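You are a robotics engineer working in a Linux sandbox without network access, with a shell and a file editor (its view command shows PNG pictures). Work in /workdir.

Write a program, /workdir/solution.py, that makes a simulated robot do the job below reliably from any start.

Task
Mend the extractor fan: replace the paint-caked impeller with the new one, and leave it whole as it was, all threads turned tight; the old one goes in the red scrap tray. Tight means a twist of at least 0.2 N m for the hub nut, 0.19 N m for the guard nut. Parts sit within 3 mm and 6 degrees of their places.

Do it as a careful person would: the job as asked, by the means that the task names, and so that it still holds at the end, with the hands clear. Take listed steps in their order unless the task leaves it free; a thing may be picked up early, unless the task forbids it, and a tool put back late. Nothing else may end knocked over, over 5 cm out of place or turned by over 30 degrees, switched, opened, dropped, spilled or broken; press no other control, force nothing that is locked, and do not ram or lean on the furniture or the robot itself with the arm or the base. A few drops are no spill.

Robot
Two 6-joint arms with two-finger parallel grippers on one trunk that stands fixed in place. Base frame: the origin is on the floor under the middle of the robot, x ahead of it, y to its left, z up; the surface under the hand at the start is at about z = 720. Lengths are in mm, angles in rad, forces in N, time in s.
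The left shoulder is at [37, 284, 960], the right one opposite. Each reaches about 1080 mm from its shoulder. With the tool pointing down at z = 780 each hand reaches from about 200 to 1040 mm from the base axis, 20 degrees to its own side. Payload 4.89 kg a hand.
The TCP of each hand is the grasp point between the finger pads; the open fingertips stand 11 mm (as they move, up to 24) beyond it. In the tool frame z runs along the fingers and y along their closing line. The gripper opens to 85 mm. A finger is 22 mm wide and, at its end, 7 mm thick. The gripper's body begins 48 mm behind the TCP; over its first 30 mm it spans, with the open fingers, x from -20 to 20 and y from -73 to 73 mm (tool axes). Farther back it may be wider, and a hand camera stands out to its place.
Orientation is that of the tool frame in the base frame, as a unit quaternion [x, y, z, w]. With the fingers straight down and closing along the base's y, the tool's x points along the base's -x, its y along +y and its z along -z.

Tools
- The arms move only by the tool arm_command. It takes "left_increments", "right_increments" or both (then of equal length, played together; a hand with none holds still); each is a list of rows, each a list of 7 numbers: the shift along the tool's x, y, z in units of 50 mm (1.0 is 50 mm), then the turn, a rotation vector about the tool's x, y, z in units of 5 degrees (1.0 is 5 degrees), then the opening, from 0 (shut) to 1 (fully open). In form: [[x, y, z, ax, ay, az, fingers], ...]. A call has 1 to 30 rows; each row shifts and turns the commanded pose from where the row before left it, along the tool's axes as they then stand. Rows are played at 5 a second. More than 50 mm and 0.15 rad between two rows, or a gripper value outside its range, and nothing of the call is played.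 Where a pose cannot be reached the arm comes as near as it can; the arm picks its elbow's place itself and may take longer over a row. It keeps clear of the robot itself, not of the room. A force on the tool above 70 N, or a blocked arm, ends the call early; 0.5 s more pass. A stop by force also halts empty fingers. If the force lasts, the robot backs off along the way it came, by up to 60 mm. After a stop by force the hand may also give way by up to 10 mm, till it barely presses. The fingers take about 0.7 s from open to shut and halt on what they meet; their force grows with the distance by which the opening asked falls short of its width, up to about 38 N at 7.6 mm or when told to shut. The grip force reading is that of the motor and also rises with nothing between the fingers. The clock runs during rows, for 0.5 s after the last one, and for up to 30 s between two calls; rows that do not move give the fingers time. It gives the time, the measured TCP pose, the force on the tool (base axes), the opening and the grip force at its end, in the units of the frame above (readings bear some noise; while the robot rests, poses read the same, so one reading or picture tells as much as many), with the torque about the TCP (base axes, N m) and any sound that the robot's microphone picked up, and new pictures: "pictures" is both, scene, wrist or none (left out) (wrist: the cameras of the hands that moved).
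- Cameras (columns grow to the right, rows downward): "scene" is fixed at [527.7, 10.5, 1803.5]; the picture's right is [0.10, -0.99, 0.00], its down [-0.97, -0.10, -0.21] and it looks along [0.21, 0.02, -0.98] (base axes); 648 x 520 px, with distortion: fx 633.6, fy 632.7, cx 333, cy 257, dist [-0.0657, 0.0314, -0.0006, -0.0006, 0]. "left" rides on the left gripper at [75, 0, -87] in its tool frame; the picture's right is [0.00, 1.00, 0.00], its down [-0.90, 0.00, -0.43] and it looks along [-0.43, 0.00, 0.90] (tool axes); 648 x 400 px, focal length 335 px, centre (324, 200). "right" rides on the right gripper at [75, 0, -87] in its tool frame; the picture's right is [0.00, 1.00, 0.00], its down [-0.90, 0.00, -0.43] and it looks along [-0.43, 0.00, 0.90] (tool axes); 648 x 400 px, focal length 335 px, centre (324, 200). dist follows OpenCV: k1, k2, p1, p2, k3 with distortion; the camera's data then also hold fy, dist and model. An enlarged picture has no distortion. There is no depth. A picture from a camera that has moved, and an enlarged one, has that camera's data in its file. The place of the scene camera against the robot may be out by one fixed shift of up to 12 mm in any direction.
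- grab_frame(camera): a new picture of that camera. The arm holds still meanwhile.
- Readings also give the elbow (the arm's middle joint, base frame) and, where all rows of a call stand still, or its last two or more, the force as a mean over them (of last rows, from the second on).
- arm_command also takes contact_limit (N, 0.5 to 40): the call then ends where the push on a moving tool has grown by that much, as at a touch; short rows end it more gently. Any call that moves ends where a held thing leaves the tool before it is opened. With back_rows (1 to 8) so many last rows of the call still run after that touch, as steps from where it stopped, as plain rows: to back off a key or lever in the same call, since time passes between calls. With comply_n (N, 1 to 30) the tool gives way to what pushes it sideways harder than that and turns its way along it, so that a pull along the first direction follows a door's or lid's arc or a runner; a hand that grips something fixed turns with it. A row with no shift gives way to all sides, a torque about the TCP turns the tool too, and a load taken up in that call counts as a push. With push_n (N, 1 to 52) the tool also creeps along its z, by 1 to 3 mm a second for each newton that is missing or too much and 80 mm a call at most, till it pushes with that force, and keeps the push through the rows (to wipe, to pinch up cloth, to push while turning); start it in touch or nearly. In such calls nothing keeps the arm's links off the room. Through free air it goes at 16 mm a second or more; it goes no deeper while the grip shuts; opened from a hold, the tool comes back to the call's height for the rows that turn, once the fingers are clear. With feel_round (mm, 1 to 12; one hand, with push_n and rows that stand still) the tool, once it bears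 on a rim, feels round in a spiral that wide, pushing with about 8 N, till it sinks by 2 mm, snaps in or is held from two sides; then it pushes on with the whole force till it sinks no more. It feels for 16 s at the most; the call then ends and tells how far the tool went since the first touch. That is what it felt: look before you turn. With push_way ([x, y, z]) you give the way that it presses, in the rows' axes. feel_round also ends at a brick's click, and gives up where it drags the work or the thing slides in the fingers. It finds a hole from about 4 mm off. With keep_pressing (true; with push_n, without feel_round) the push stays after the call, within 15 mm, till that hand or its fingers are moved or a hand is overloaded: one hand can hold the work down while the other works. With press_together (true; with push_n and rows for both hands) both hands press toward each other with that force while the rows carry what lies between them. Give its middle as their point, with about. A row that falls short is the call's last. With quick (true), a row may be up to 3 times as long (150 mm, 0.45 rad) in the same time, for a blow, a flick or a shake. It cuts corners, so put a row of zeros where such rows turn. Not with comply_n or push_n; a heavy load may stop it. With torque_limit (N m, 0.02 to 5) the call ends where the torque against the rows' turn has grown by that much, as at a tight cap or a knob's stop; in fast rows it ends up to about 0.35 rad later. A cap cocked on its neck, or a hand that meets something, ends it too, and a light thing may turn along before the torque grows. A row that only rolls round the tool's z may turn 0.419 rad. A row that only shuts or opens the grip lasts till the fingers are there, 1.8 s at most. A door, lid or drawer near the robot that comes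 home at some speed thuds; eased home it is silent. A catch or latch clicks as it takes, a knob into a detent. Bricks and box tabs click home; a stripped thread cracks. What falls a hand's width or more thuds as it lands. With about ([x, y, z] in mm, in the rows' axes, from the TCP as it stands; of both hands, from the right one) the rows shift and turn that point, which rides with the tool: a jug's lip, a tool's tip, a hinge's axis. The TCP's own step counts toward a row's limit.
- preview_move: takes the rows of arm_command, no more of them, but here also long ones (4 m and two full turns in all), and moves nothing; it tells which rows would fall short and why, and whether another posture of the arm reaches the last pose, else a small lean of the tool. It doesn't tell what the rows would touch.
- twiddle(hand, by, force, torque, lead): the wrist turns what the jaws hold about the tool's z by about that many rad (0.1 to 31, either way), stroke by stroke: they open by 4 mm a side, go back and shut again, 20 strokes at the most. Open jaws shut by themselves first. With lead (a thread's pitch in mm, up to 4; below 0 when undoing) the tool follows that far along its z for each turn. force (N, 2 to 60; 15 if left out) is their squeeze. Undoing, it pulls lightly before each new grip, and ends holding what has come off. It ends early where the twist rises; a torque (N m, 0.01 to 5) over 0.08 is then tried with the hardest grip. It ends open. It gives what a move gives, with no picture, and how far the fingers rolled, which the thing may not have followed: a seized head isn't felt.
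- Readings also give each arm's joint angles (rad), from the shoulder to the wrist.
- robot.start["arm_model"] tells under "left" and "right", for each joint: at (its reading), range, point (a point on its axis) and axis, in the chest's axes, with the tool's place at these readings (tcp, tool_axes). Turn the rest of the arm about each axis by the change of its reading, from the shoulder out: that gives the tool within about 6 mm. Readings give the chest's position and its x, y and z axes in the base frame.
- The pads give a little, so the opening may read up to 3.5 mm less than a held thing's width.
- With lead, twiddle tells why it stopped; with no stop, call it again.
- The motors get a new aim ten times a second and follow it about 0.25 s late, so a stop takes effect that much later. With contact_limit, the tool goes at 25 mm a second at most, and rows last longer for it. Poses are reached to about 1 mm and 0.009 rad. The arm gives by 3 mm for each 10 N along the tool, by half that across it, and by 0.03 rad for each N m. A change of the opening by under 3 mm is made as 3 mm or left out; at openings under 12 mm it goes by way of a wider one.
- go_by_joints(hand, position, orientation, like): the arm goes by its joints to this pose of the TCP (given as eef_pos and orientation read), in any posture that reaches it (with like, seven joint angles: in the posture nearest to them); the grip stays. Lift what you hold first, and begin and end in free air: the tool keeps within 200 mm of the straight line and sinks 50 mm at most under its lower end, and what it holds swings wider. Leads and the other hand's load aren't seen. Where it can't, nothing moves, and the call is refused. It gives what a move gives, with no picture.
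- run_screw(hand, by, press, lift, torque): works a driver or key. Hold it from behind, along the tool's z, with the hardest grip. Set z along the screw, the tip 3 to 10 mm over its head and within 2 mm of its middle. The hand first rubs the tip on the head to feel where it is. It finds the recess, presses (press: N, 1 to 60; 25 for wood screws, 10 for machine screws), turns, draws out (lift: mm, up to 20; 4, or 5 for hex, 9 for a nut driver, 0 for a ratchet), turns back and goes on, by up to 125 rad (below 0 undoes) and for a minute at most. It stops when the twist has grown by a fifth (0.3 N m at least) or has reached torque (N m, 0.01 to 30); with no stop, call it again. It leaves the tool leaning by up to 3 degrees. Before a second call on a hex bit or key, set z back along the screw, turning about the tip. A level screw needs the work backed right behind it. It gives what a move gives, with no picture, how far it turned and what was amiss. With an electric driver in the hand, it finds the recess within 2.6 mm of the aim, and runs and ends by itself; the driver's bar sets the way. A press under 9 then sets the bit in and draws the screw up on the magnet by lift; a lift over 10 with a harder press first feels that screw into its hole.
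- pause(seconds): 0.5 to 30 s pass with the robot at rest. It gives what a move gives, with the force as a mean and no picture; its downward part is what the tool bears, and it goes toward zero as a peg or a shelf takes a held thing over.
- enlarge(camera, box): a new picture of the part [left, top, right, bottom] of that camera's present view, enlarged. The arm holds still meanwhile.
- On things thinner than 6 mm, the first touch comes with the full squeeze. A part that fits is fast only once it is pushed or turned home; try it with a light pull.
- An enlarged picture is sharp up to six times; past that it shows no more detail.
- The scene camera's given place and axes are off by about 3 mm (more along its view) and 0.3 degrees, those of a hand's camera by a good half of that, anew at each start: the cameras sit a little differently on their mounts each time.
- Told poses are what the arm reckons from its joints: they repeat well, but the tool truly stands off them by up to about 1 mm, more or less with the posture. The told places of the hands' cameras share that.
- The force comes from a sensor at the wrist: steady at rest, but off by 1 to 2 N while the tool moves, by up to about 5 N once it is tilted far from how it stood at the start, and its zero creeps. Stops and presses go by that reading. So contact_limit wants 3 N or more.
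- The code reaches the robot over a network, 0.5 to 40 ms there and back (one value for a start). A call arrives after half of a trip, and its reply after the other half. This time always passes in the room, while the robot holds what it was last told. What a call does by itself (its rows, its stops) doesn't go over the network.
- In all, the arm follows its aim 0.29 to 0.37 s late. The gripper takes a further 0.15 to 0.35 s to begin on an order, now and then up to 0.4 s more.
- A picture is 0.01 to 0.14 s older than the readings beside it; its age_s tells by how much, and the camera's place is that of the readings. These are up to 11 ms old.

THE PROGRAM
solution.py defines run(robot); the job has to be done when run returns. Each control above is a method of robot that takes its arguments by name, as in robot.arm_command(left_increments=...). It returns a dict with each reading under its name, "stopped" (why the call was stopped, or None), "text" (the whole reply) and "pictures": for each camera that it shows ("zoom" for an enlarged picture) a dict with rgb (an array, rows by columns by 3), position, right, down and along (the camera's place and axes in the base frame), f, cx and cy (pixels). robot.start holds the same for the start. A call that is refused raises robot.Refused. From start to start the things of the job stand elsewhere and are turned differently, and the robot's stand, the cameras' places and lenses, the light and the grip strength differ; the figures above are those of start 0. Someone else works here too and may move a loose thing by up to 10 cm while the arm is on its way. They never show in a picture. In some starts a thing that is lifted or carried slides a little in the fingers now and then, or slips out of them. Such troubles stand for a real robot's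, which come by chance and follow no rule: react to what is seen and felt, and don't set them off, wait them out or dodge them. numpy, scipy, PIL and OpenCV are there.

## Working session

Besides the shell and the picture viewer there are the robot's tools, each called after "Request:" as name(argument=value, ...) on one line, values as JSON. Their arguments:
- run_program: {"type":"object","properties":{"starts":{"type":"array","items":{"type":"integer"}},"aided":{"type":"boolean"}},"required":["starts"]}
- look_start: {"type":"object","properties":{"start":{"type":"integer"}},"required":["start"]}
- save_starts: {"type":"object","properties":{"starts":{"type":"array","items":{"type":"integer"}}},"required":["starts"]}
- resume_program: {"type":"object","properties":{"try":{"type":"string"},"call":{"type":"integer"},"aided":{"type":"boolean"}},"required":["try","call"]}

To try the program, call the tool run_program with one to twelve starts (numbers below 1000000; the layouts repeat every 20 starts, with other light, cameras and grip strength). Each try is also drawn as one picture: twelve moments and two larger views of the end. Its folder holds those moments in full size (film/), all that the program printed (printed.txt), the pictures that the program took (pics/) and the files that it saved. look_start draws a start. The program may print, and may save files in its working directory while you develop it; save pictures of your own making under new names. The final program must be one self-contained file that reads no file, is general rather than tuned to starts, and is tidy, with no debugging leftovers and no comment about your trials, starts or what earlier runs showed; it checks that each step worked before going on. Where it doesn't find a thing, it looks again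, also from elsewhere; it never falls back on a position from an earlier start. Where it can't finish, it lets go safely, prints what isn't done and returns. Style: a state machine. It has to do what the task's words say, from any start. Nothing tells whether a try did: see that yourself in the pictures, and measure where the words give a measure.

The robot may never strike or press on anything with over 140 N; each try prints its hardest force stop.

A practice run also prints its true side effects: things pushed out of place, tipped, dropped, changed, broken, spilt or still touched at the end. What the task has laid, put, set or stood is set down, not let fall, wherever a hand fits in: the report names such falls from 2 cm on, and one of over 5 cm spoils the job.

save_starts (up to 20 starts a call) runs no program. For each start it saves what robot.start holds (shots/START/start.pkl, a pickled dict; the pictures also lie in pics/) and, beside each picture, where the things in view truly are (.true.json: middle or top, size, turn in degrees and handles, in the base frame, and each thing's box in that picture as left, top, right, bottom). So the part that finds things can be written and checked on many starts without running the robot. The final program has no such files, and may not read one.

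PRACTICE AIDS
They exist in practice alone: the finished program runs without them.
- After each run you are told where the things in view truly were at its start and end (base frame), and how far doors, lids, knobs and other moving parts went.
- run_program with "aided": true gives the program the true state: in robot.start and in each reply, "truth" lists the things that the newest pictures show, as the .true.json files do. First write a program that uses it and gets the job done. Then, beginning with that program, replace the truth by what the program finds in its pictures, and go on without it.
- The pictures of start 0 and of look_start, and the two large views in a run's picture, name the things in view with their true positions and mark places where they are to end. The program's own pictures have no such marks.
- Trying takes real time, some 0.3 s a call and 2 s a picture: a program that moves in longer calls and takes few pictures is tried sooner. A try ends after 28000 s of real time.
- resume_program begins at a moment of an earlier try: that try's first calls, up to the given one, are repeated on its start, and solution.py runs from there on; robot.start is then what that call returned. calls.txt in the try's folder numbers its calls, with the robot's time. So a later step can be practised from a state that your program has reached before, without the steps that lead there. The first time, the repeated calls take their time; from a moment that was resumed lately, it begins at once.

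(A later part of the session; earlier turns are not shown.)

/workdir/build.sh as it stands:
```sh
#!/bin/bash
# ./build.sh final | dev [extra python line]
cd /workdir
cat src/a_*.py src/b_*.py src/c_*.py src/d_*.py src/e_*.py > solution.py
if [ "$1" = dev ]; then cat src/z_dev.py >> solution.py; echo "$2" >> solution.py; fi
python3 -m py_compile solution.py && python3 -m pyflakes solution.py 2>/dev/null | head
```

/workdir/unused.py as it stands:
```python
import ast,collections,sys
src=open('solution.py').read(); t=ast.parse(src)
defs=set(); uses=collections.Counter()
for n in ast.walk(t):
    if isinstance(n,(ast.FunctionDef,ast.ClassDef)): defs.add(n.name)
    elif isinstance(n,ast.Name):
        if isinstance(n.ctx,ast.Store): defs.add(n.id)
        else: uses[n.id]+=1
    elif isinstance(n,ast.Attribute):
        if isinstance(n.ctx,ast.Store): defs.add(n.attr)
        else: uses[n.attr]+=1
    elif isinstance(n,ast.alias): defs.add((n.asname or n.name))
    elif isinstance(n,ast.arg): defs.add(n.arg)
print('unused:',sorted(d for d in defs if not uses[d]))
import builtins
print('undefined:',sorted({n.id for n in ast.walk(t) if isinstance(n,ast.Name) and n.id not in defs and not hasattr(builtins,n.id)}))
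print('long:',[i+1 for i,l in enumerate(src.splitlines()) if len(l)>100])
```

Request:
run_program(starts=[172,201,205,209,214,218], aided=true)

```text
start 172: the program ran to its end; ended at 1129 s after 720 calls; force stops 0; side effects: none; picture: runs/050_start172/film.png
truly, at the start (base frame, mm): new impeller middle [729.0, 241.0, 739.0], turned 10.0 degrees; fan guard middle [825.0, -195.0, 811.0], turned -90.0 degrees; hub nut middle [825.0, -195.0, 788.0], turned -90.0 degrees; guard nut middle [825.0, -109.0, 813.0], turned -90.0 degrees; guard nut middle [825.0, -281.0, 813.0], turned -90.0 degrees; paint-caked impeller middle [825.0, -198.0, 768.0], turned -90.0 degrees; fan scrap top [903.0, 151.0, 732.0], turned -90.0 degrees; red scrap tray middle [903.0, 151.0, 743.0], turned -90.0 degrees; fan housing middle [825.0, -195.0, 770.0], turned -90.0 degrees; extractor fan board middle [825.0, -195.0, 724.0], turned -90.0 degrees
truly, at the end (base frame, mm): new impeller middle [729.0, 241.0, 739.0], turned 10.0 degrees; fan guard middle [825.0, -195.0, 811.0], turned -90.0 degrees; guard nut middle [554.0, -410.0, 728.0], turned 68.0 degrees; guard nut middle [825.0, -281.0, 813.0], turned -90.0 degrees; paint-caked impeller middle [825.0, -198.0, 768.0], turned -90.0 degrees; fan scrap top [903.0, 151.0, 732.0], turned -90.0 degrees
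While trying to tip test 0: the first guard nut slipped out of the fingers.
While trying to tip test 0: the first guard nut slipped out of the fingers.
While trying to tip test 1: the first guard nut slipped out of the fingers.
While trying to tip test 2: the fingers did not get round the first guard nut.
While trying to tip test 3: the first guard nut slipped out of the fingers.
While trying to tip test 4: the first guard nut slipped out of the fingers.
The fan is mended.

start 201: the program ran to its end; ended at 1339 s after 843 calls; force stops 0; side effects: none; picture: runs/050_start201/film.png
truly, at the start (base frame, mm): new impeller middle [708.0, 250.0, 740.0], turned -173.0 degrees; fan guard middle [825.0, -45.0, 811.0], turned -90.0 degrees; hub nut middle [825.0, -45.0, 788.0], turned -90.0 degrees; guard nut middle [825.0, 41.0, 813.0], turned -90.0 degrees; guard nut middle [825.0, -131.0, 813.0], turned -90.0 degrees; paint-caked impeller middle [825.0, -48.0, 768.0], turned -90.0 degrees; fan scrap top [903.0, 301.0, 732.0], turned -90.0 degrees; fan housing middle [825.0, -45.0, 770.0], turned -90.0 degrees; extractor fan board middle [825.0, -45.0, 724.0], turned -90.0 degrees
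truly, at the end (base frame, mm): new impeller middle [708.0, 250.0, 740.0], turned -173.0 degrees; fan guard middle [825.0, -45.0, 811.0], turned -90.0 degrees; hub nut middle [825.0, -45.0, 788.0], turned -90.0 degrees; guard nut middle [554.0, -259.0, 728.0], turned -157.0 degrees; guard nut middle [825.0, -131.0, 813.0], turned -90.0 degrees; paint-caked impeller middle [825.0, -49.0, 768.0], turned -90.0 degrees; fan scrap top [903.0, 301.0, 732.0], turned -90.0 degrees
While trying to tip test 0: the first guard nut slipped out of the fingers.
While trying to tip test 1: the first guard nut slipped out of the fingers.
While trying to tip test 2: the first guard nut slipped out of the fingers.
While trying to tip test 3: the first guard nut slipped out of the fingers.
While trying to tip test 4: the first guard nut slipped out of the fingers.
The fan is mended.

start 205: the program ran to its end; ended at 1324 s after 840 calls; force stops 0; side effects: none; picture: runs/050_start205/film.png
truly, at the start (base frame, mm): new impeller middle [630.0, 143.0, 740.0], turned 158.0 degrees; fan guard middle [775.0, -145.0, 811.0], turned -90.0 degrees; hub nut middle [775.0, -145.0, 788.0], turned -90.0 degrees; guard nut middle [775.0, -59.0, 813.0], turned -90.0 degrees; guard nut middle [775.0, -231.0, 813.0], turned -90.0 degrees; paint-caked impeller middle [775.0, -148.0, 768.0], turned -90.0 degrees; fan scrap top [853.0, 201.0, 732.0], turned -90.0 degrees; fan housing middle [775.0, -145.0, 770.0], turned -90.0 degrees; extractor fan board middle [775.0, -145.0, 724.0], turned -90.0 degrees; red scrap tray middle [853.0, 201.0, 743.0], turned -90.0 degrees
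truly, at the end (base frame, mm): new impeller middle [630.0, 143.0, 740.0], turned 158.0 degrees; fan guard middle [775.0, -145.0, 811.0], turned -90.0 degrees; guard nut middle [505.0, -360.0, 728.0], turned -68.0 degrees; guard nut middle [775.0, -231.0, 813.0], turned -90.0 degrees; paint-caked impeller middle [775.0, -148.0, 768.0], turned -90.0 degrees; fan scrap top [853.0, 201.0, 732.0], turned -90.0 degrees
While trying to tip test 0: the first guard nut slipped out of the fingers.
While trying to tip test 1: the first guard nut slipped out of the fingers.
While trying to tip test 2: the first guard nut slipped out of the fingers.
While trying to tip test 3: the first guard nut slipped out of the fingers.
While trying to tip test 4: the first guard nut slipped out of the fingers.
The fan is mended.

start 209: the program ran to its end; ended at 1380 s after 868 calls; force stops 0; side effects: none; picture: runs/050_start209/film.png
truly, at the start (base frame, mm): new impeller middle [589.0, 271.0, 737.0], turned -140.0 degrees; fan guard middle [775.0, -95.0, 811.0], turned -90.0 degrees; hub nut middle [775.0, -95.0, 788.0], turned -90.0 degrees; guard nut middle [775.0, -9.0, 813.0], turned -90.0 degrees; guard nut middle [775.0, -181.0, 813.0], turned -90.0 degrees; paint-caked impeller middle [775.0, -98.0, 768.0], turned -90.0 degrees; fan scrap top [853.0, 251.0, 732.0], turned -90.0 degrees; red scrap tray middle [853.0, 251.0, 743.0], turned -90.0 degrees; fan housing middle [775.0, -95.0, 770.0], turned -90.0 degrees; extractor fan board middle [775.0, -95.0, 724.0], turned -90.0 degrees
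truly, at the end (base frame, mm): new impeller middle [589.0, 271.0, 737.0], turned -140.0 degrees; fan guard middle [775.0, -95.0, 811.0], turned -90.0 degrees; guard nut middle [505.0, -310.0, 728.0], turned -68.0 degrees; guard nut middle [775.0, -181.0, 813.0], turned -90.0 degrees; paint-caked impeller middle [775.0, -98.0, 768.0], turned -90.0 degrees; fan scrap top [853.0, 251.0, 732.0], turned -90.0 degrees; red scrap tray middle [853.0, 251.0, 743.0], turned -90.0 degrees
While trying to tip test 0: the first guard nut slipped out of the fingers.
While trying to tip test 1: the first guard nut slipped out of the fingers.
While trying to tip test 2: the first guard nut slipped out of the fingers.
While trying to tip test 3: the first guard nut slipped out of the fingers.
While trying to tip test 4: the first guard nut slipped out of the fingers.
The fan is mended.

start 214: the program ran to its end; ended at 1131 s after 727 calls; force stops 0; side effects: none; picture: runs/050_start214/film.png
truly, at the start (base frame, mm): new impeller middle [646.0, 202.0, 738.0], turned -51.0 degrees; fan guard middle [825.0, -95.0, 811.0], turned -90.0 degrees; guard nut middle [825.0, -9.0, 813.0], turned -90.0 degrees; guard nut middle [825.0, -181.0, 813.0], turned -90.0 degrees; paint-caked impeller middle [825.0, -98.0, 768.0], turned -90.0 degrees; fan scrap top [903.0, 251.0, 732.0], turned -90.0 degrees; red scrap tray middle [903.0, 251.0, 743.0], turned -90.0 degrees; fan housing middle [825.0, -95.0, 770.0], turned -90.0 degrees; extractor fan board middle [825.0, -95.0, 724.0], turned -90.0 degrees
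truly, at the end (base frame, mm): new impeller middle [646.0, 202.0, 738.0], turned -51.0 degrees; fan guard middle [825.0, -95.0, 811.0], turned -90.0 degrees; guard nut middle [555.0, -309.0, 728.0], turned -67.0 degrees; guard nut middle [825.0, -181.0, 813.0], turned -90.0 degrees; paint-caked impeller middle [825.0, -98.0, 768.0], turned -90.0 degrees; fan scrap top [903.0, 251.0, 732.0], turned -90.0 degrees
While trying to tip test 0: the first guard nut slipped out of the fingers.
While trying to tip test 1: the first guard nut slipped out of the fingers.
While trying to tip test 1: the first guard nut slipped out of the fingers.
While trying to tip test 2: the first guard nut slipped out of the fingers.
While trying to tip test 3: the first guard nut slipped out of the fingers.
While trying to tip test 4: the first guard nut slipped out of the fingers.
The fan is mended.

start 218: the program ran to its end; ended at 1357 s after 861 calls; force stops 0; side effects: none; picture: runs/050_start218/film.png
truly, at the start (base frame, mm): new impeller middle [601.0, 230.0, 738.0], turned 93.0 degrees; fan guard middle [775.0, -145.0, 811.0], turned -90.0 degrees; hub nut middle [775.0, -145.0, 788.0], turned -90.0 degrees; guard nut middle [775.0, -59.0, 813.0], turned -90.0 degrees; guard nut middle [775.0, -231.0, 813.0], turned -90.0 degrees; paint-caked impeller middle [775.0, -148.0, 768.0], turned -90.0 degrees; fan scrap top [853.0, 201.0, 732.0], turned -90.0 degrees; fan housing middle [775.0, -145.0, 770.0], turned -90.0 degrees; extractor fan board middle [775.0, -145.0, 724.0], turned -90.0 degrees; red scrap tray middle [853.0, 201.0, 743.0], turned -90.0 degrees
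truly, at the end (base frame, mm): new impeller middle [601.0, 230.0, 738.0], turned 93.0 degrees; fan guard middle [775.0, -145.0, 811.0], turned -90.0 degrees; hub nut middle [775.0, -145.0, 788.0], turned -90.0 degrees; guard nut middle [504.0, -360.0, 728.0], turned 112.0 degrees; guard nut middle [775.0, -231.0, 813.0], turned -90.0 degrees; paint-caked impeller middle [775.0, -148.0, 768.0], turned -90.0 degrees; fan scrap top [853.0, 201.0, 732.0], turned -90.0 degrees
While trying to tip test 0: the first guard nut slipped out of the fingers.
While trying to tip test 1: the first guard nut slipped out of the fingers.
While trying to tip test 1: the first guard nut slipped out of the fingers.
While trying to tip test 2: the first guard nut slipped out of the fingers.
While trying to tip test 3: the first guard nut slipped out of the fingers.
While trying to tip test 4: the first guard nut slipped out of the fingers.
The fan is mended.
```

```bash
cd /workdir; grep -h "DROP in tip" runs/050_*/log.txt | awk '{print $5}' | sort -n | tr '\n' ' '; echo; grep -B14 "SETBACK.*get round" runs/050_start172/log.txt | cut -c1-220
```

```text
3 4 5 5 5 6 7 8 8 9 9 10 10 12 12 12 12 12 12 13 13 14 15 18 18 18 19 19 
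  #346 r _play_drop<_play_tip       t=546.9 n14 [ 554.3 -409.7  804.3] e [-0.3 -0.1  0.1] [ 0.3  0.2 -0.2] F [0.1, 0.6, -1.2] Tz 0.0 gap 45.2 j6 -94 
  #349 r _play_drop<_play_tip       t=550.6 n10 [ 555.  -408.9  804.5] e [0.4 0.7 0.3] [-0.2 -0.1  0. ] F [1.3, 0.6, -0.5] Tz 0.01 gap 45.2 j6 -14 
      search GUARD_NUT[0] v 58 near [ 554.56 -409.64  719.21] best [ 553.96 -409.64  719.21    0.    -90.  ] [0.83 0.28 0.21 0.16] 0.0s
      search GUARD_NUT[0] v 59 near [ 554.56 -409.64  719.21] best [ 553.96 -409.64  719.21    0.    -90.  ] [0.86 0.27 0.2  0.19] 0.0s
      fit identify<measure GUARD_NUT[0] v [58, 59] [ 553.47 -409.82  719.61    0.85  -89.97] d [-0.49 -0.17  0.4 ] stray 0.66 share 0.98
      search GUARD_NUT[1] v 58 near [ 554.56 -409.64  719.21] best [ 553.96 -408.44  719.21    0.    -90.  ] [0.47 0.18 0.15 0.13] 0.0s
      search GUARD_NUT[1] v 59 near [ 554.56 -409.64  719.21] best [ 555.16 -409.64  719.21    0.    -90.  ] [0.47 0.22 0.14 0.12] 0.0s
      fit identify<measure GUARD_NUT[1] v [58, 59] [ 553.56 -409.82  724.85    0.78  -90.07] d [-0.26 -0.13  3.01] stray 3.02 share 0.52
      search GUARD_NUT[2] v 58 near [ 554.56 -409.64  719.21] best [ 553.87 -408.96  719.21    0.   -110.77] [0.65 0.36 0.31 0.23] 0.2s
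      search GUARD_NUT[2] v 59 near [ 554.56 -409.64  719.21] best [ 553.87 -409.64  719.21    0.    180.  ] [0.62 0.32 0.29 0.26] 0.2s
      fit identify<measure GUARD_NUT[2] v [58, 59] [ 554.6  -410.26  717.66    2.94 -178.11] d [ 0.94 -0.74 -2.37] stray 3.13 share 0.59
  #352 r _play_drop<_play_tip       t=555.6 n14 [ 554.2 -410.   749.6] e [ 0.5 -0.3 -0. ] [-0.1 -0.1  0.1] F [0.7, 0.4, -0.6] Tz 0.0 gap 45.2 j6 -15 
            T guard nut0 (462.0, -422.0, 728.0, 112.0, 0)
      fit grip<pick GUARD_NUT[0] v [60] [ 553.67 -409.7   719.61    0.    -89.97] d [0. 0. 0.] stray 0.00 share 0.00
!! SETBACK tip test 2 : Setback('the fingers did not get round the first guard nut')
```

```bash
cd /workdir && ./build.sh final && python3 unused.py; cp solution.py final_051.py; rm -rf src_051; cp -r src src_051; md5sum solution.py; diff final_047.py solution.py
```

```text
unused: ['UPSIDE_DOWN', '_']
undefined: ['reason']
long: []
4b6967a5bf2b85e27c19289913387cab  solution.py
789a790,791
>         if part in self.nuts:
>             part.pose = level(part.pose)
795c797,800
<         self.travel(arm, over @ aside)
---
>         try:
>             self.travel(arm, over @ aside)
>         except OutOfReach:
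>             return False
800,801c805
<         near = level(part.pose) if part in self.nuts else part.pose
<         found = identify(views, shapes, near, part.top)
---
>         found = identify(views, shapes, part.pose, part.top)
```

Request:
run_program(starts=[182,183,184,185,186,187,188,189,190,191,192,193])

```text
start 182: the program ran to its end; ended at 1175 s after 703 calls; force stops 0; side effects: none; picture: runs/051_start182/film.png
truly, at the start (base frame, mm): new impeller middle [699.0, 166.0, 740.0], turned -53.0 degrees; fan guard middle [825.0, -95.0, 811.0], turned -90.0 degrees; hub nut middle [825.0, -95.0, 788.0], turned -90.0 degrees; guard nut middle [825.0, -9.0, 813.0], turned -90.0 degrees; guard nut middle [825.0, -181.0, 813.0], turned -90.0 degrees; paint-caked impeller middle [825.0, -98.0, 768.0], turned -90.0 degrees; fan scrap top [903.0, 251.0, 732.0], turned -90.0 degrees; fan housing middle [825.0, -95.0, 770.0], turned -90.0 degrees; extractor fan board middle [825.0, -95.0, 724.0], turned -90.0 degrees
truly, at the end (base frame, mm): new impeller middle [825.0, -98.0, 768.0], turned -90.0 degrees; fan guard middle [825.0, -95.0, 811.0], turned -90.0 degrees; hub nut middle [825.0, -95.0, 788.0], turned -178.0 degrees; guard nut middle [825.0, -9.0, 813.0], turned -175.0 degrees; guard nut middle [825.0, -181.0, 813.0], turned 154.0 degrees; paint-caked impeller middle [904.0, 248.0, 744.0], turned -90.0 degrees; fan scrap top [903.0, 251.0, 732.0], turned -90.0 degrees
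The hub nut is tightened to 0.37 N m.
The first guard nut is tightened to 0.36 N m.
The second guard nut is tightened to 0.41 N m.
The fan is mended.

start 183: the program ran to its end; ended at 1126 s after 695 calls; force stops 0; side effects: none; picture: runs/051_start183/film.png
truly, at the start (base frame, mm): new impeller middle [647.0, 290.0, 738.0], turned 66.0 degrees; fan guard middle [825.0, -45.0, 811.0], turned -90.0 degrees; hub nut middle [825.0, -45.0, 788.0], turned -90.0 degrees; guard nut middle [825.0, 41.0, 813.0], turned -90.0 degrees; guard nut middle [825.0, -131.0, 813.0], turned -90.0 degrees; paint-caked impeller middle [825.0, -48.0, 768.0], turned -90.0 degrees; fan scrap top [903.0, 301.0, 732.0], turned -90.0 degrees; red scrap tray middle [903.0, 301.0, 743.0], turned -90.0 degrees; fan housing middle [825.0, -45.0, 770.0], turned -90.0 degrees; extractor fan board middle [825.0, -45.0, 724.0], turned -90.0 degrees
truly, at the end (base frame, mm): new impeller middle [827.0, -42.0, 768.0], turned 54.0 degrees; fan guard middle [825.0, -45.0, 811.0], turned -90.0 degrees; hub nut middle [825.0, -45.0, 788.0], turned -166.0 degrees; guard nut middle [825.0, 41.0, 813.0], turned -171.0 degrees; guard nut middle [825.0, -131.0, 813.0], turned 178.0 degrees; paint-caked impeller middle [904.0, 297.0, 744.0], turned -89.0 degrees; fan scrap top [903.0, 301.0, 732.0], turned -90.0 degrees
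The hub nut is tightened to 0.33 N m.
The first guard nut is tightened to 0.35 N m.
The second guard nut is tightened to 0.34 N m.
The fan is mended.

start 184: the program ran to its end; ended at 1122 s after 702 calls; force stops 0; side effects: none; picture: runs/051_start184/film.png
truly, at the start (base frame, mm): new impeller middle [632.0, 289.0, 740.0], turned -125.0 degrees; fan guard middle [775.0, -145.0, 811.0], turned -90.0 degrees; hub nut middle [775.0, -145.0, 788.0], turned -90.0 degrees; guard nut middle [775.0, -59.0, 813.0], turned -90.0 degrees; guard nut middle [775.0, -231.0, 813.0], turned -90.0 degrees; paint-caked impeller middle [775.0, -148.0, 768.0], turned -90.0 degrees; fan scrap top [853.0, 201.0, 732.0], turned -90.0 degrees; fan housing middle [775.0, -145.0, 770.0], turned -90.0 degrees
truly, at the end (base frame, mm): new impeller middle [775.0, -148.0, 768.0], turned -90.0 degrees; fan guard middle [775.0, -145.0, 811.0], turned -90.0 degrees; hub nut middle [775.0, -145.0, 788.0], turned -177.0 degrees; guard nut middle [775.0, -59.0, 813.0], turned 179.0 degrees; guard nut middle [775.0, -231.0, 813.0], turned 173.0 degrees; paint-caked impeller middle [853.0, 197.0, 744.0], turned -89.0 degrees; fan scrap top [853.0, 201.0, 732.0], turned -90.0 degrees
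The hub nut is tightened to 0.39 N m.
The first guard nut is tightened to 0.42 N m.
The second guard nut is tightened to 0.39 N m.
The fan is mended.

start 185: the program ran to its end; ended at 1133 s after 703 calls; force stops 0; side effects: none; picture: runs/051_start185/film.png
truly, at the start (base frame, mm): new impeller middle [630.0, 143.0, 740.0], turned 158.0 degrees; fan guard middle [775.0, -145.0, 811.0], turned -90.0 degrees; hub nut middle [775.0, -145.0, 788.0], turned -90.0 degrees; guard nut middle [775.0, -59.0, 813.0], turned -90.0 degrees; guard nut middle [775.0, -231.0, 813.0], turned -90.0 degrees; paint-caked impeller middle [775.0, -148.0, 768.0], turned -90.0 degrees; fan scrap top [853.0, 201.0, 732.0], turned -90.0 degrees; red scrap tray middle [853.0, 201.0, 743.0], turned -90.0 degrees; fan housing middle [775.0, -145.0, 770.0], turned -90.0 degrees; extractor fan board middle [775.0, -145.0, 724.0], turned -90.0 degrees
truly, at the end (base frame, mm): new impeller middle [774.0, -142.0, 768.0], turned 126.0 degrees; fan guard middle [775.0, -145.0, 811.0], turned -90.0 degrees; hub nut middle [775.0, -145.0, 788.0], turned -178.0 degrees; guard nut middle [775.0, -59.0, 813.0], turned -174.0 degrees; guard nut middle [775.0, -231.0, 813.0], turned 170.0 degrees; paint-caked impeller middle [853.0, 198.0, 744.0], turned -90.0 degrees; fan scrap top [853.0, 201.0, 732.0], turned -90.0 degrees
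The hub nut is tightened to 0.38 N m.
The first guard nut is tightened to 0.35 N m.
The second guard nut is tightened to 0.41 N m.
The fan is mended.

start 186: the program ran to its end; ended at 1119 s after 707 calls; force stops 0; side effects: none; picture: runs/051_start186/film.png
truly, at the start (base frame, mm): new impeller middle [639.0, 203.0, 740.0], turned 12.0 degrees; fan guard middle [775.0, -145.0, 811.0], turned -90.0 degrees; hub nut middle [775.0, -145.0, 788.0], turned -90.0 degrees; guard nut middle [775.0, -59.0, 813.0], turned -90.0 degrees; guard nut middle [775.0, -231.0, 813.0], turned -90.0 degrees; paint-caked impeller middle [775.0, -148.0, 768.0], turned -90.0 degrees; fan scrap top [853.0, 201.0, 732.0], turned -90.0 degrees; fan housing middle [775.0, -145.0, 770.0], turned -90.0 degrees; extractor fan board middle [775.0, -145.0, 724.0], turned -90.0 degrees; red scrap tray middle [853.0, 201.0, 743.0], turned -90.0 degrees
truly, at the end (base frame, mm): new impeller middle [778.0, -146.0, 768.0], turned -18.0 degrees; fan guard middle [775.0, -145.0, 811.0], turned -90.0 degrees; guard nut middle [775.0, -59.0, 813.0], turned -175.0 degrees; guard nut middle [775.0, -231.0, 813.0], turned 171.0 degrees; paint-caked impeller middle [853.0, 197.0, 744.0], turned -86.0 degrees; fan scrap top [853.0, 201.0, 732.0], turned -90.0 degrees
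The hub nut is tightened to 0.33 N m.
The first guard nut is tightened to 0.33 N m.
The second guard nut is tightened to 0.38 N m.
The fan is mended.

start 187: the program ran to its end; ended at 1121 s after 723 calls; force stops 0; side effects: none; picture: runs/051_start187/film.png
truly, at the start (base frame, mm): new impeller middle [685.0, 230.0, 734.0], turned -98.0 degrees; fan guard middle [875.0, -145.0, 811.0], turned -90.0 degrees; hub nut middle [875.0, -145.0, 788.0], turned -90.0 degrees; guard nut middle [875.0, -59.0, 813.0], turned -90.0 degrees; guard nut middle [875.0, -231.0, 813.0], turned -90.0 degrees; paint-caked impeller middle [875.0, -148.0, 768.0], turned -90.0 degrees; fan scrap top [919.0, 84.0, 732.0], turned 46.0 degrees; red scrap tray middle [919.0, 84.0, 743.0], turned 46.0 degrees; fan housing middle [875.0, -145.0, 770.0], turned -90.0 degrees; extractor fan board middle [875.0, -145.0, 724.0], turned -90.0 degrees
truly, at the end (base frame, mm): new impeller middle [875.0, -148.0, 768.0], turned -90.0 degrees; fan guard middle [875.0, -144.0, 811.0], turned -90.0 degrees; hub nut middle [875.0, -145.0, 788.0], turned 178.0 degrees; guard nut middle [875.0, -59.0, 813.0], turned 176.0 degrees; guard nut middle [875.0, -231.0, 813.0], turned -173.0 degrees; paint-caked impeller middle [919.0, 81.0, 744.0], turned -90.0 degrees; fan scrap top [919.0, 84.0, 732.0], turned 46.0 degrees
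While trying to put on the new impeller: the fingers did not get round the new impeller.
The hub nut is tightened to 0.37 N m.
The first guard nut is tightened to 0.42 N m.
The second guard nut is tightened to 0.34 N m.
The fan is mended.

start 188: the program ran to its end; ended at 1132 s after 697 calls; force stops 0; side effects: none; picture: runs/051_start188/film.png
truly, at the start (base frame, mm): new impeller middle [719.0, 132.0, 740.0], turned -103.0 degrees; fan guard middle [825.0, -95.0, 811.0], turned -90.0 degrees; hub nut middle [825.0, -95.0, 788.0], turned -90.0 degrees; guard nut middle [825.0, -9.0, 813.0], turned -90.0 degrees; guard nut middle [825.0, -181.0, 813.0], turned -90.0 degrees; paint-caked impeller middle [825.0, -98.0, 768.0], turned -90.0 degrees; fan scrap top [903.0, 251.0, 732.0], turned -90.0 degrees; red scrap tray middle [903.0, 251.0, 743.0], turned -90.0 degrees; fan housing middle [825.0, -95.0, 770.0], turned -90.0 degrees; extractor fan board middle [825.0, -95.0, 724.0], turned -90.0 degrees
truly, at the end (base frame, mm): new impeller middle [825.0, -98.0, 768.0], turned -90.0 degrees; fan guard middle [825.0, -95.0, 811.0], turned -90.0 degrees; guard nut middle [825.0, -9.0, 813.0], turned -173.0 degrees; guard nut middle [825.0, -181.0, 813.0], turned 178.0 degrees; paint-caked impeller middle [905.0, 249.0, 744.0], turned -89.0 degrees; fan scrap top [903.0, 251.0, 732.0], turned -90.0 degrees
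The hub nut is tightened to 0.36 N m.
The first guard nut is tightened to 0.39 N m.
The second guard nut is tightened to 0.36 N m.
The fan is mended.

start 189: the program ran to its end; ended at 1166 s after 715 calls; force stops 0; side effects: none; picture: runs/051_start189/film.png
truly, at the start (base frame, mm): new impeller middle [589.0, 271.0, 737.0], turned -140.0 degrees; fan guard middle [775.0, -95.0, 811.0], turned -90.0 degrees; hub nut middle [775.0, -95.0, 788.0], turned -90.0 degrees; guard nut middle [775.0, -9.0, 813.0], turned -90.0 degrees; guard nut middle [775.0, -181.0, 813.0], turned -90.0 degrees; paint-caked impeller middle [775.0, -98.0, 768.0], turned -90.0 degrees; fan scrap top [853.0, 251.0, 732.0], turned -90.0 degrees; fan housing middle [775.0, -95.0, 770.0], turned -90.0 degrees; extractor fan board middle [775.0, -95.0, 724.0], turned -90.0 degrees
truly, at the end (base frame, mm): new impeller middle [771.0, -96.0, 768.0], turned -162.0 degrees; fan guard middle [775.0, -95.0, 811.0], turned -90.0 degrees; guard nut middle [775.0, -9.0, 813.0], turned -175.0 degrees; guard nut middle [775.0, -181.0, 813.0], turned 172.0 degrees; paint-caked impeller middle [853.0, 247.0, 744.0], turned -89.0 degrees; fan scrap top [853.0, 251.0, 732.0], turned -90.0 degrees; red scrap tray middle [853.0, 251.0, 743.0], turned -90.0 degrees
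The hub nut is tightened to 0.37 N m.
The first guard nut is tightened to 0.34 N m.
The second guard nut is tightened to 0.38 N m.
The fan is mended.

start 190: the program ran to its end; ended at 1152 s after 738 calls; force stops 0; side effects: none; picture: runs/051_start190/film.png
truly, at the start (base frame, mm): new impeller middle [599.0, 243.0, 738.0], turned -130.0 degrees; fan guard middle [775.0, -145.0, 811.0], turned -90.0 degrees; hub nut middle [775.0, -145.0, 788.0], turned -90.0 degrees; guard nut middle [775.0, -59.0, 813.0], turned -90.0 degrees; guard nut middle [775.0, -231.0, 813.0], turned -90.0 degrees; paint-caked impeller middle [775.0, -148.0, 768.0], turned -90.0 degrees; fan scrap top [853.0, 201.0, 732.0], turned -90.0 degrees; fan housing middle [775.0, -145.0, 770.0], turned -90.0 degrees; extractor fan board middle [775.0, -145.0, 724.0], turned -90.0 degrees; red scrap tray middle [853.0, 201.0, 743.0], turned -90.0 degrees
truly, at the end (base frame, mm): new impeller middle [775.0, -149.0, 768.0], turned -90.0 degrees; fan guard middle [775.0, -145.0, 811.0], turned -90.0 degrees; guard nut middle [775.0, -59.0, 813.0], turned 179.0 degrees; guard nut middle [775.0, -231.0, 813.0], turned 171.0 degrees; paint-caked impeller middle [853.0, 197.0, 744.0], turned -90.0 degrees; fan scrap top [853.0, 201.0, 732.0], turned -90.0 degrees
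While trying to tighten the hub nut: the hub nut slipped out of the fingers.
The hub nut is tightened to 0.35 N m.
The first guard nut is tightened to 0.44 N m.
The second guard nut is tightened to 0.37 N m.
The fan is mended.

start 191: the program ran to its end; ended at 1261 s after 799 calls; force stops 0; side effects: none; picture: runs/051_start191/film.png
truly, at the start (base frame, mm): new impeller middle [614.0, 248.0, 740.0], turned -117.0 degrees; fan guard middle [775.0, -95.0, 811.0], turned -90.0 degrees; hub nut middle [775.0, -95.0, 788.0], turned -90.0 degrees; guard nut middle [775.0, -9.0, 813.0], turned -90.0 degrees; guard nut middle [775.0, -181.0, 813.0], turned -90.0 degrees; paint-caked impeller middle [775.0, -98.0, 768.0], turned -90.0 degrees; fan scrap top [853.0, 251.0, 732.0], turned -90.0 degrees; fan housing middle [775.0, -95.0, 770.0], turned -90.0 degrees
truly, at the end (base frame, mm): new impeller middle [775.0, -98.0, 768.0], turned -90.0 degrees; fan guard middle [776.0, -95.0, 811.0], turned -90.0 degrees; hub nut middle [775.0, -95.0, 788.0], turned -170.0 degrees; guard nut middle [775.0, -9.0, 813.0], turned -173.0 degrees; guard nut middle [775.0, -181.0, 813.0], turned -170.0 degrees; paint-caked impeller middle [853.0, 248.0, 744.0], turned -90.0 degrees; fan scrap top [853.0, 251.0, 732.0], turned -90.0 degrees; red scrap tray middle [853.0, 251.0, 743.0], turned -90.0 degrees
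While trying to put the old impeller in the scrap tray: the old impeller slipped out of the fingers.
While trying to put on the new impeller: the new impeller slipped out of the fingers.
The hub nut is tightened to 0.34 N m.
While trying to put on the guard: the guard slid in the fingers.
The first guard nut is tightened to 0.34 N m.
The second guard nut is tightened to 0.38 N m.
The fan is mended.

start 192: the program ran to its end; ended at 1128 s after 691 calls; force stops 0; side effects: none; picture: runs/051_start192/film.png
truly, at the start (base frame, mm): new impeller middle [729.0, 241.0, 739.0], turned 10.0 degrees; fan guard middle [825.0, -195.0, 811.0], turned -90.0 degrees; hub nut middle [825.0, -195.0, 788.0], turned -90.0 degrees; guard nut middle [825.0, -109.0, 813.0], turned -90.0 degrees; guard nut middle [825.0, -281.0, 813.0], turned -90.0 degrees; paint-caked impeller middle [825.0, -198.0, 768.0], turned -90.0 degrees; fan scrap top [903.0, 151.0, 732.0], turned -90.0 degrees; fan housing middle [825.0, -195.0, 770.0], turned -90.0 degrees; extractor fan board middle [825.0, -195.0, 724.0], turned -90.0 degrees; red scrap tray middle [903.0, 151.0, 743.0], turned -90.0 degrees
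truly, at the end (base frame, mm): new impeller middle [828.0, -196.0, 768.0], turned -18.0 degrees; fan guard middle [825.0, -195.0, 811.0], turned -90.0 degrees; hub nut middle [825.0, -195.0, 788.0], turned 180.0 degrees; guard nut middle [825.0, -109.0, 813.0], turned 165.0 degrees; guard nut middle [825.0, -281.0, 813.0], turned 169.0 degrees; paint-caked impeller middle [906.0, 147.0, 744.0], turned -84.0 degrees
The hub nut is tightened to 0.36 N m.
The first guard nut is tightened to 0.35 N m.
The second guard nut is tightened to 0.34 N m.
The fan is mended.

start 193: the program ran to its end; ended at 1199 s after 723 calls; force stops 0; side effects: none; picture: runs/051_start193/film.png
truly, at the start (base frame, mm): new impeller middle [689.0, 272.0, 740.0], turned -13.0 degrees; fan guard middle [825.0, -145.0, 811.0], turned -90.0 degrees; hub nut middle [825.0, -145.0, 788.0], turned -90.0 degrees; guard nut middle [825.0, -59.0, 813.0], turned -90.0 degrees; guard nut middle [825.0, -231.0, 813.0], turned -90.0 degrees; paint-caked impeller middle [825.0, -148.0, 768.0], turned -90.0 degrees; fan scrap top [903.0, 201.0, 732.0], turned -90.0 degrees; fan housing middle [825.0, -145.0, 770.0], turned -90.0 degrees
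truly, at the end (base frame, mm): new impeller middle [828.0, -146.0, 768.0], turned -18.0 degrees; fan guard middle [825.0, -145.0, 811.0], turned -90.0 degrees; hub nut middle [825.0, -145.0, 788.0], turned -176.0 degrees; guard nut middle [825.0, -59.0, 813.0], turned -179.0 degrees; guard nut middle [825.0, -231.0, 813.0], turned 163.0 degrees; paint-caked impeller middle [904.0, 198.0, 744.0], turned -90.0 degrees; fan scrap top [903.0, 201.0, 732.0], turned -90.0 degrees
While trying to take off the old impeller: the old impeller slipped out of the fingers.
The hub nut is tightened to 0.36 N m.
The first guard nut is tightened to 0.36 N m.
The second guard nut is tightened to 0.35 N m.
The fan is mended.
```

```bash
cd /workdir && cat > endmont.py <<'E'
import sys, glob, cv2, numpy as np
run = sys.argv[1]
tiles = []
for d in sorted(glob.glob('runs/%s_start*' % run)):
    im = cv2.imread(d + '/film.png')
    t = cv2.resize(im[600:1000, 70:570], (400, 320))
    cv2.putText(t, d.split('start')[-1], (5, 310), cv2.FONT_HERSHEY_SIMPLEX, .8, (0, 255, 255), 2)
    tiles.append(t)
while len(tiles) % 4: tiles.append(np.zeros_like(tiles[0]))
cv2.imwrite('my/end_%s.png' % run, np.vstack([np.hstack(tiles[i:i + 4]) for i in range(0, len(tiles), 4)]))
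E
python3 endmont.py 051
```

```text
(no output)
```

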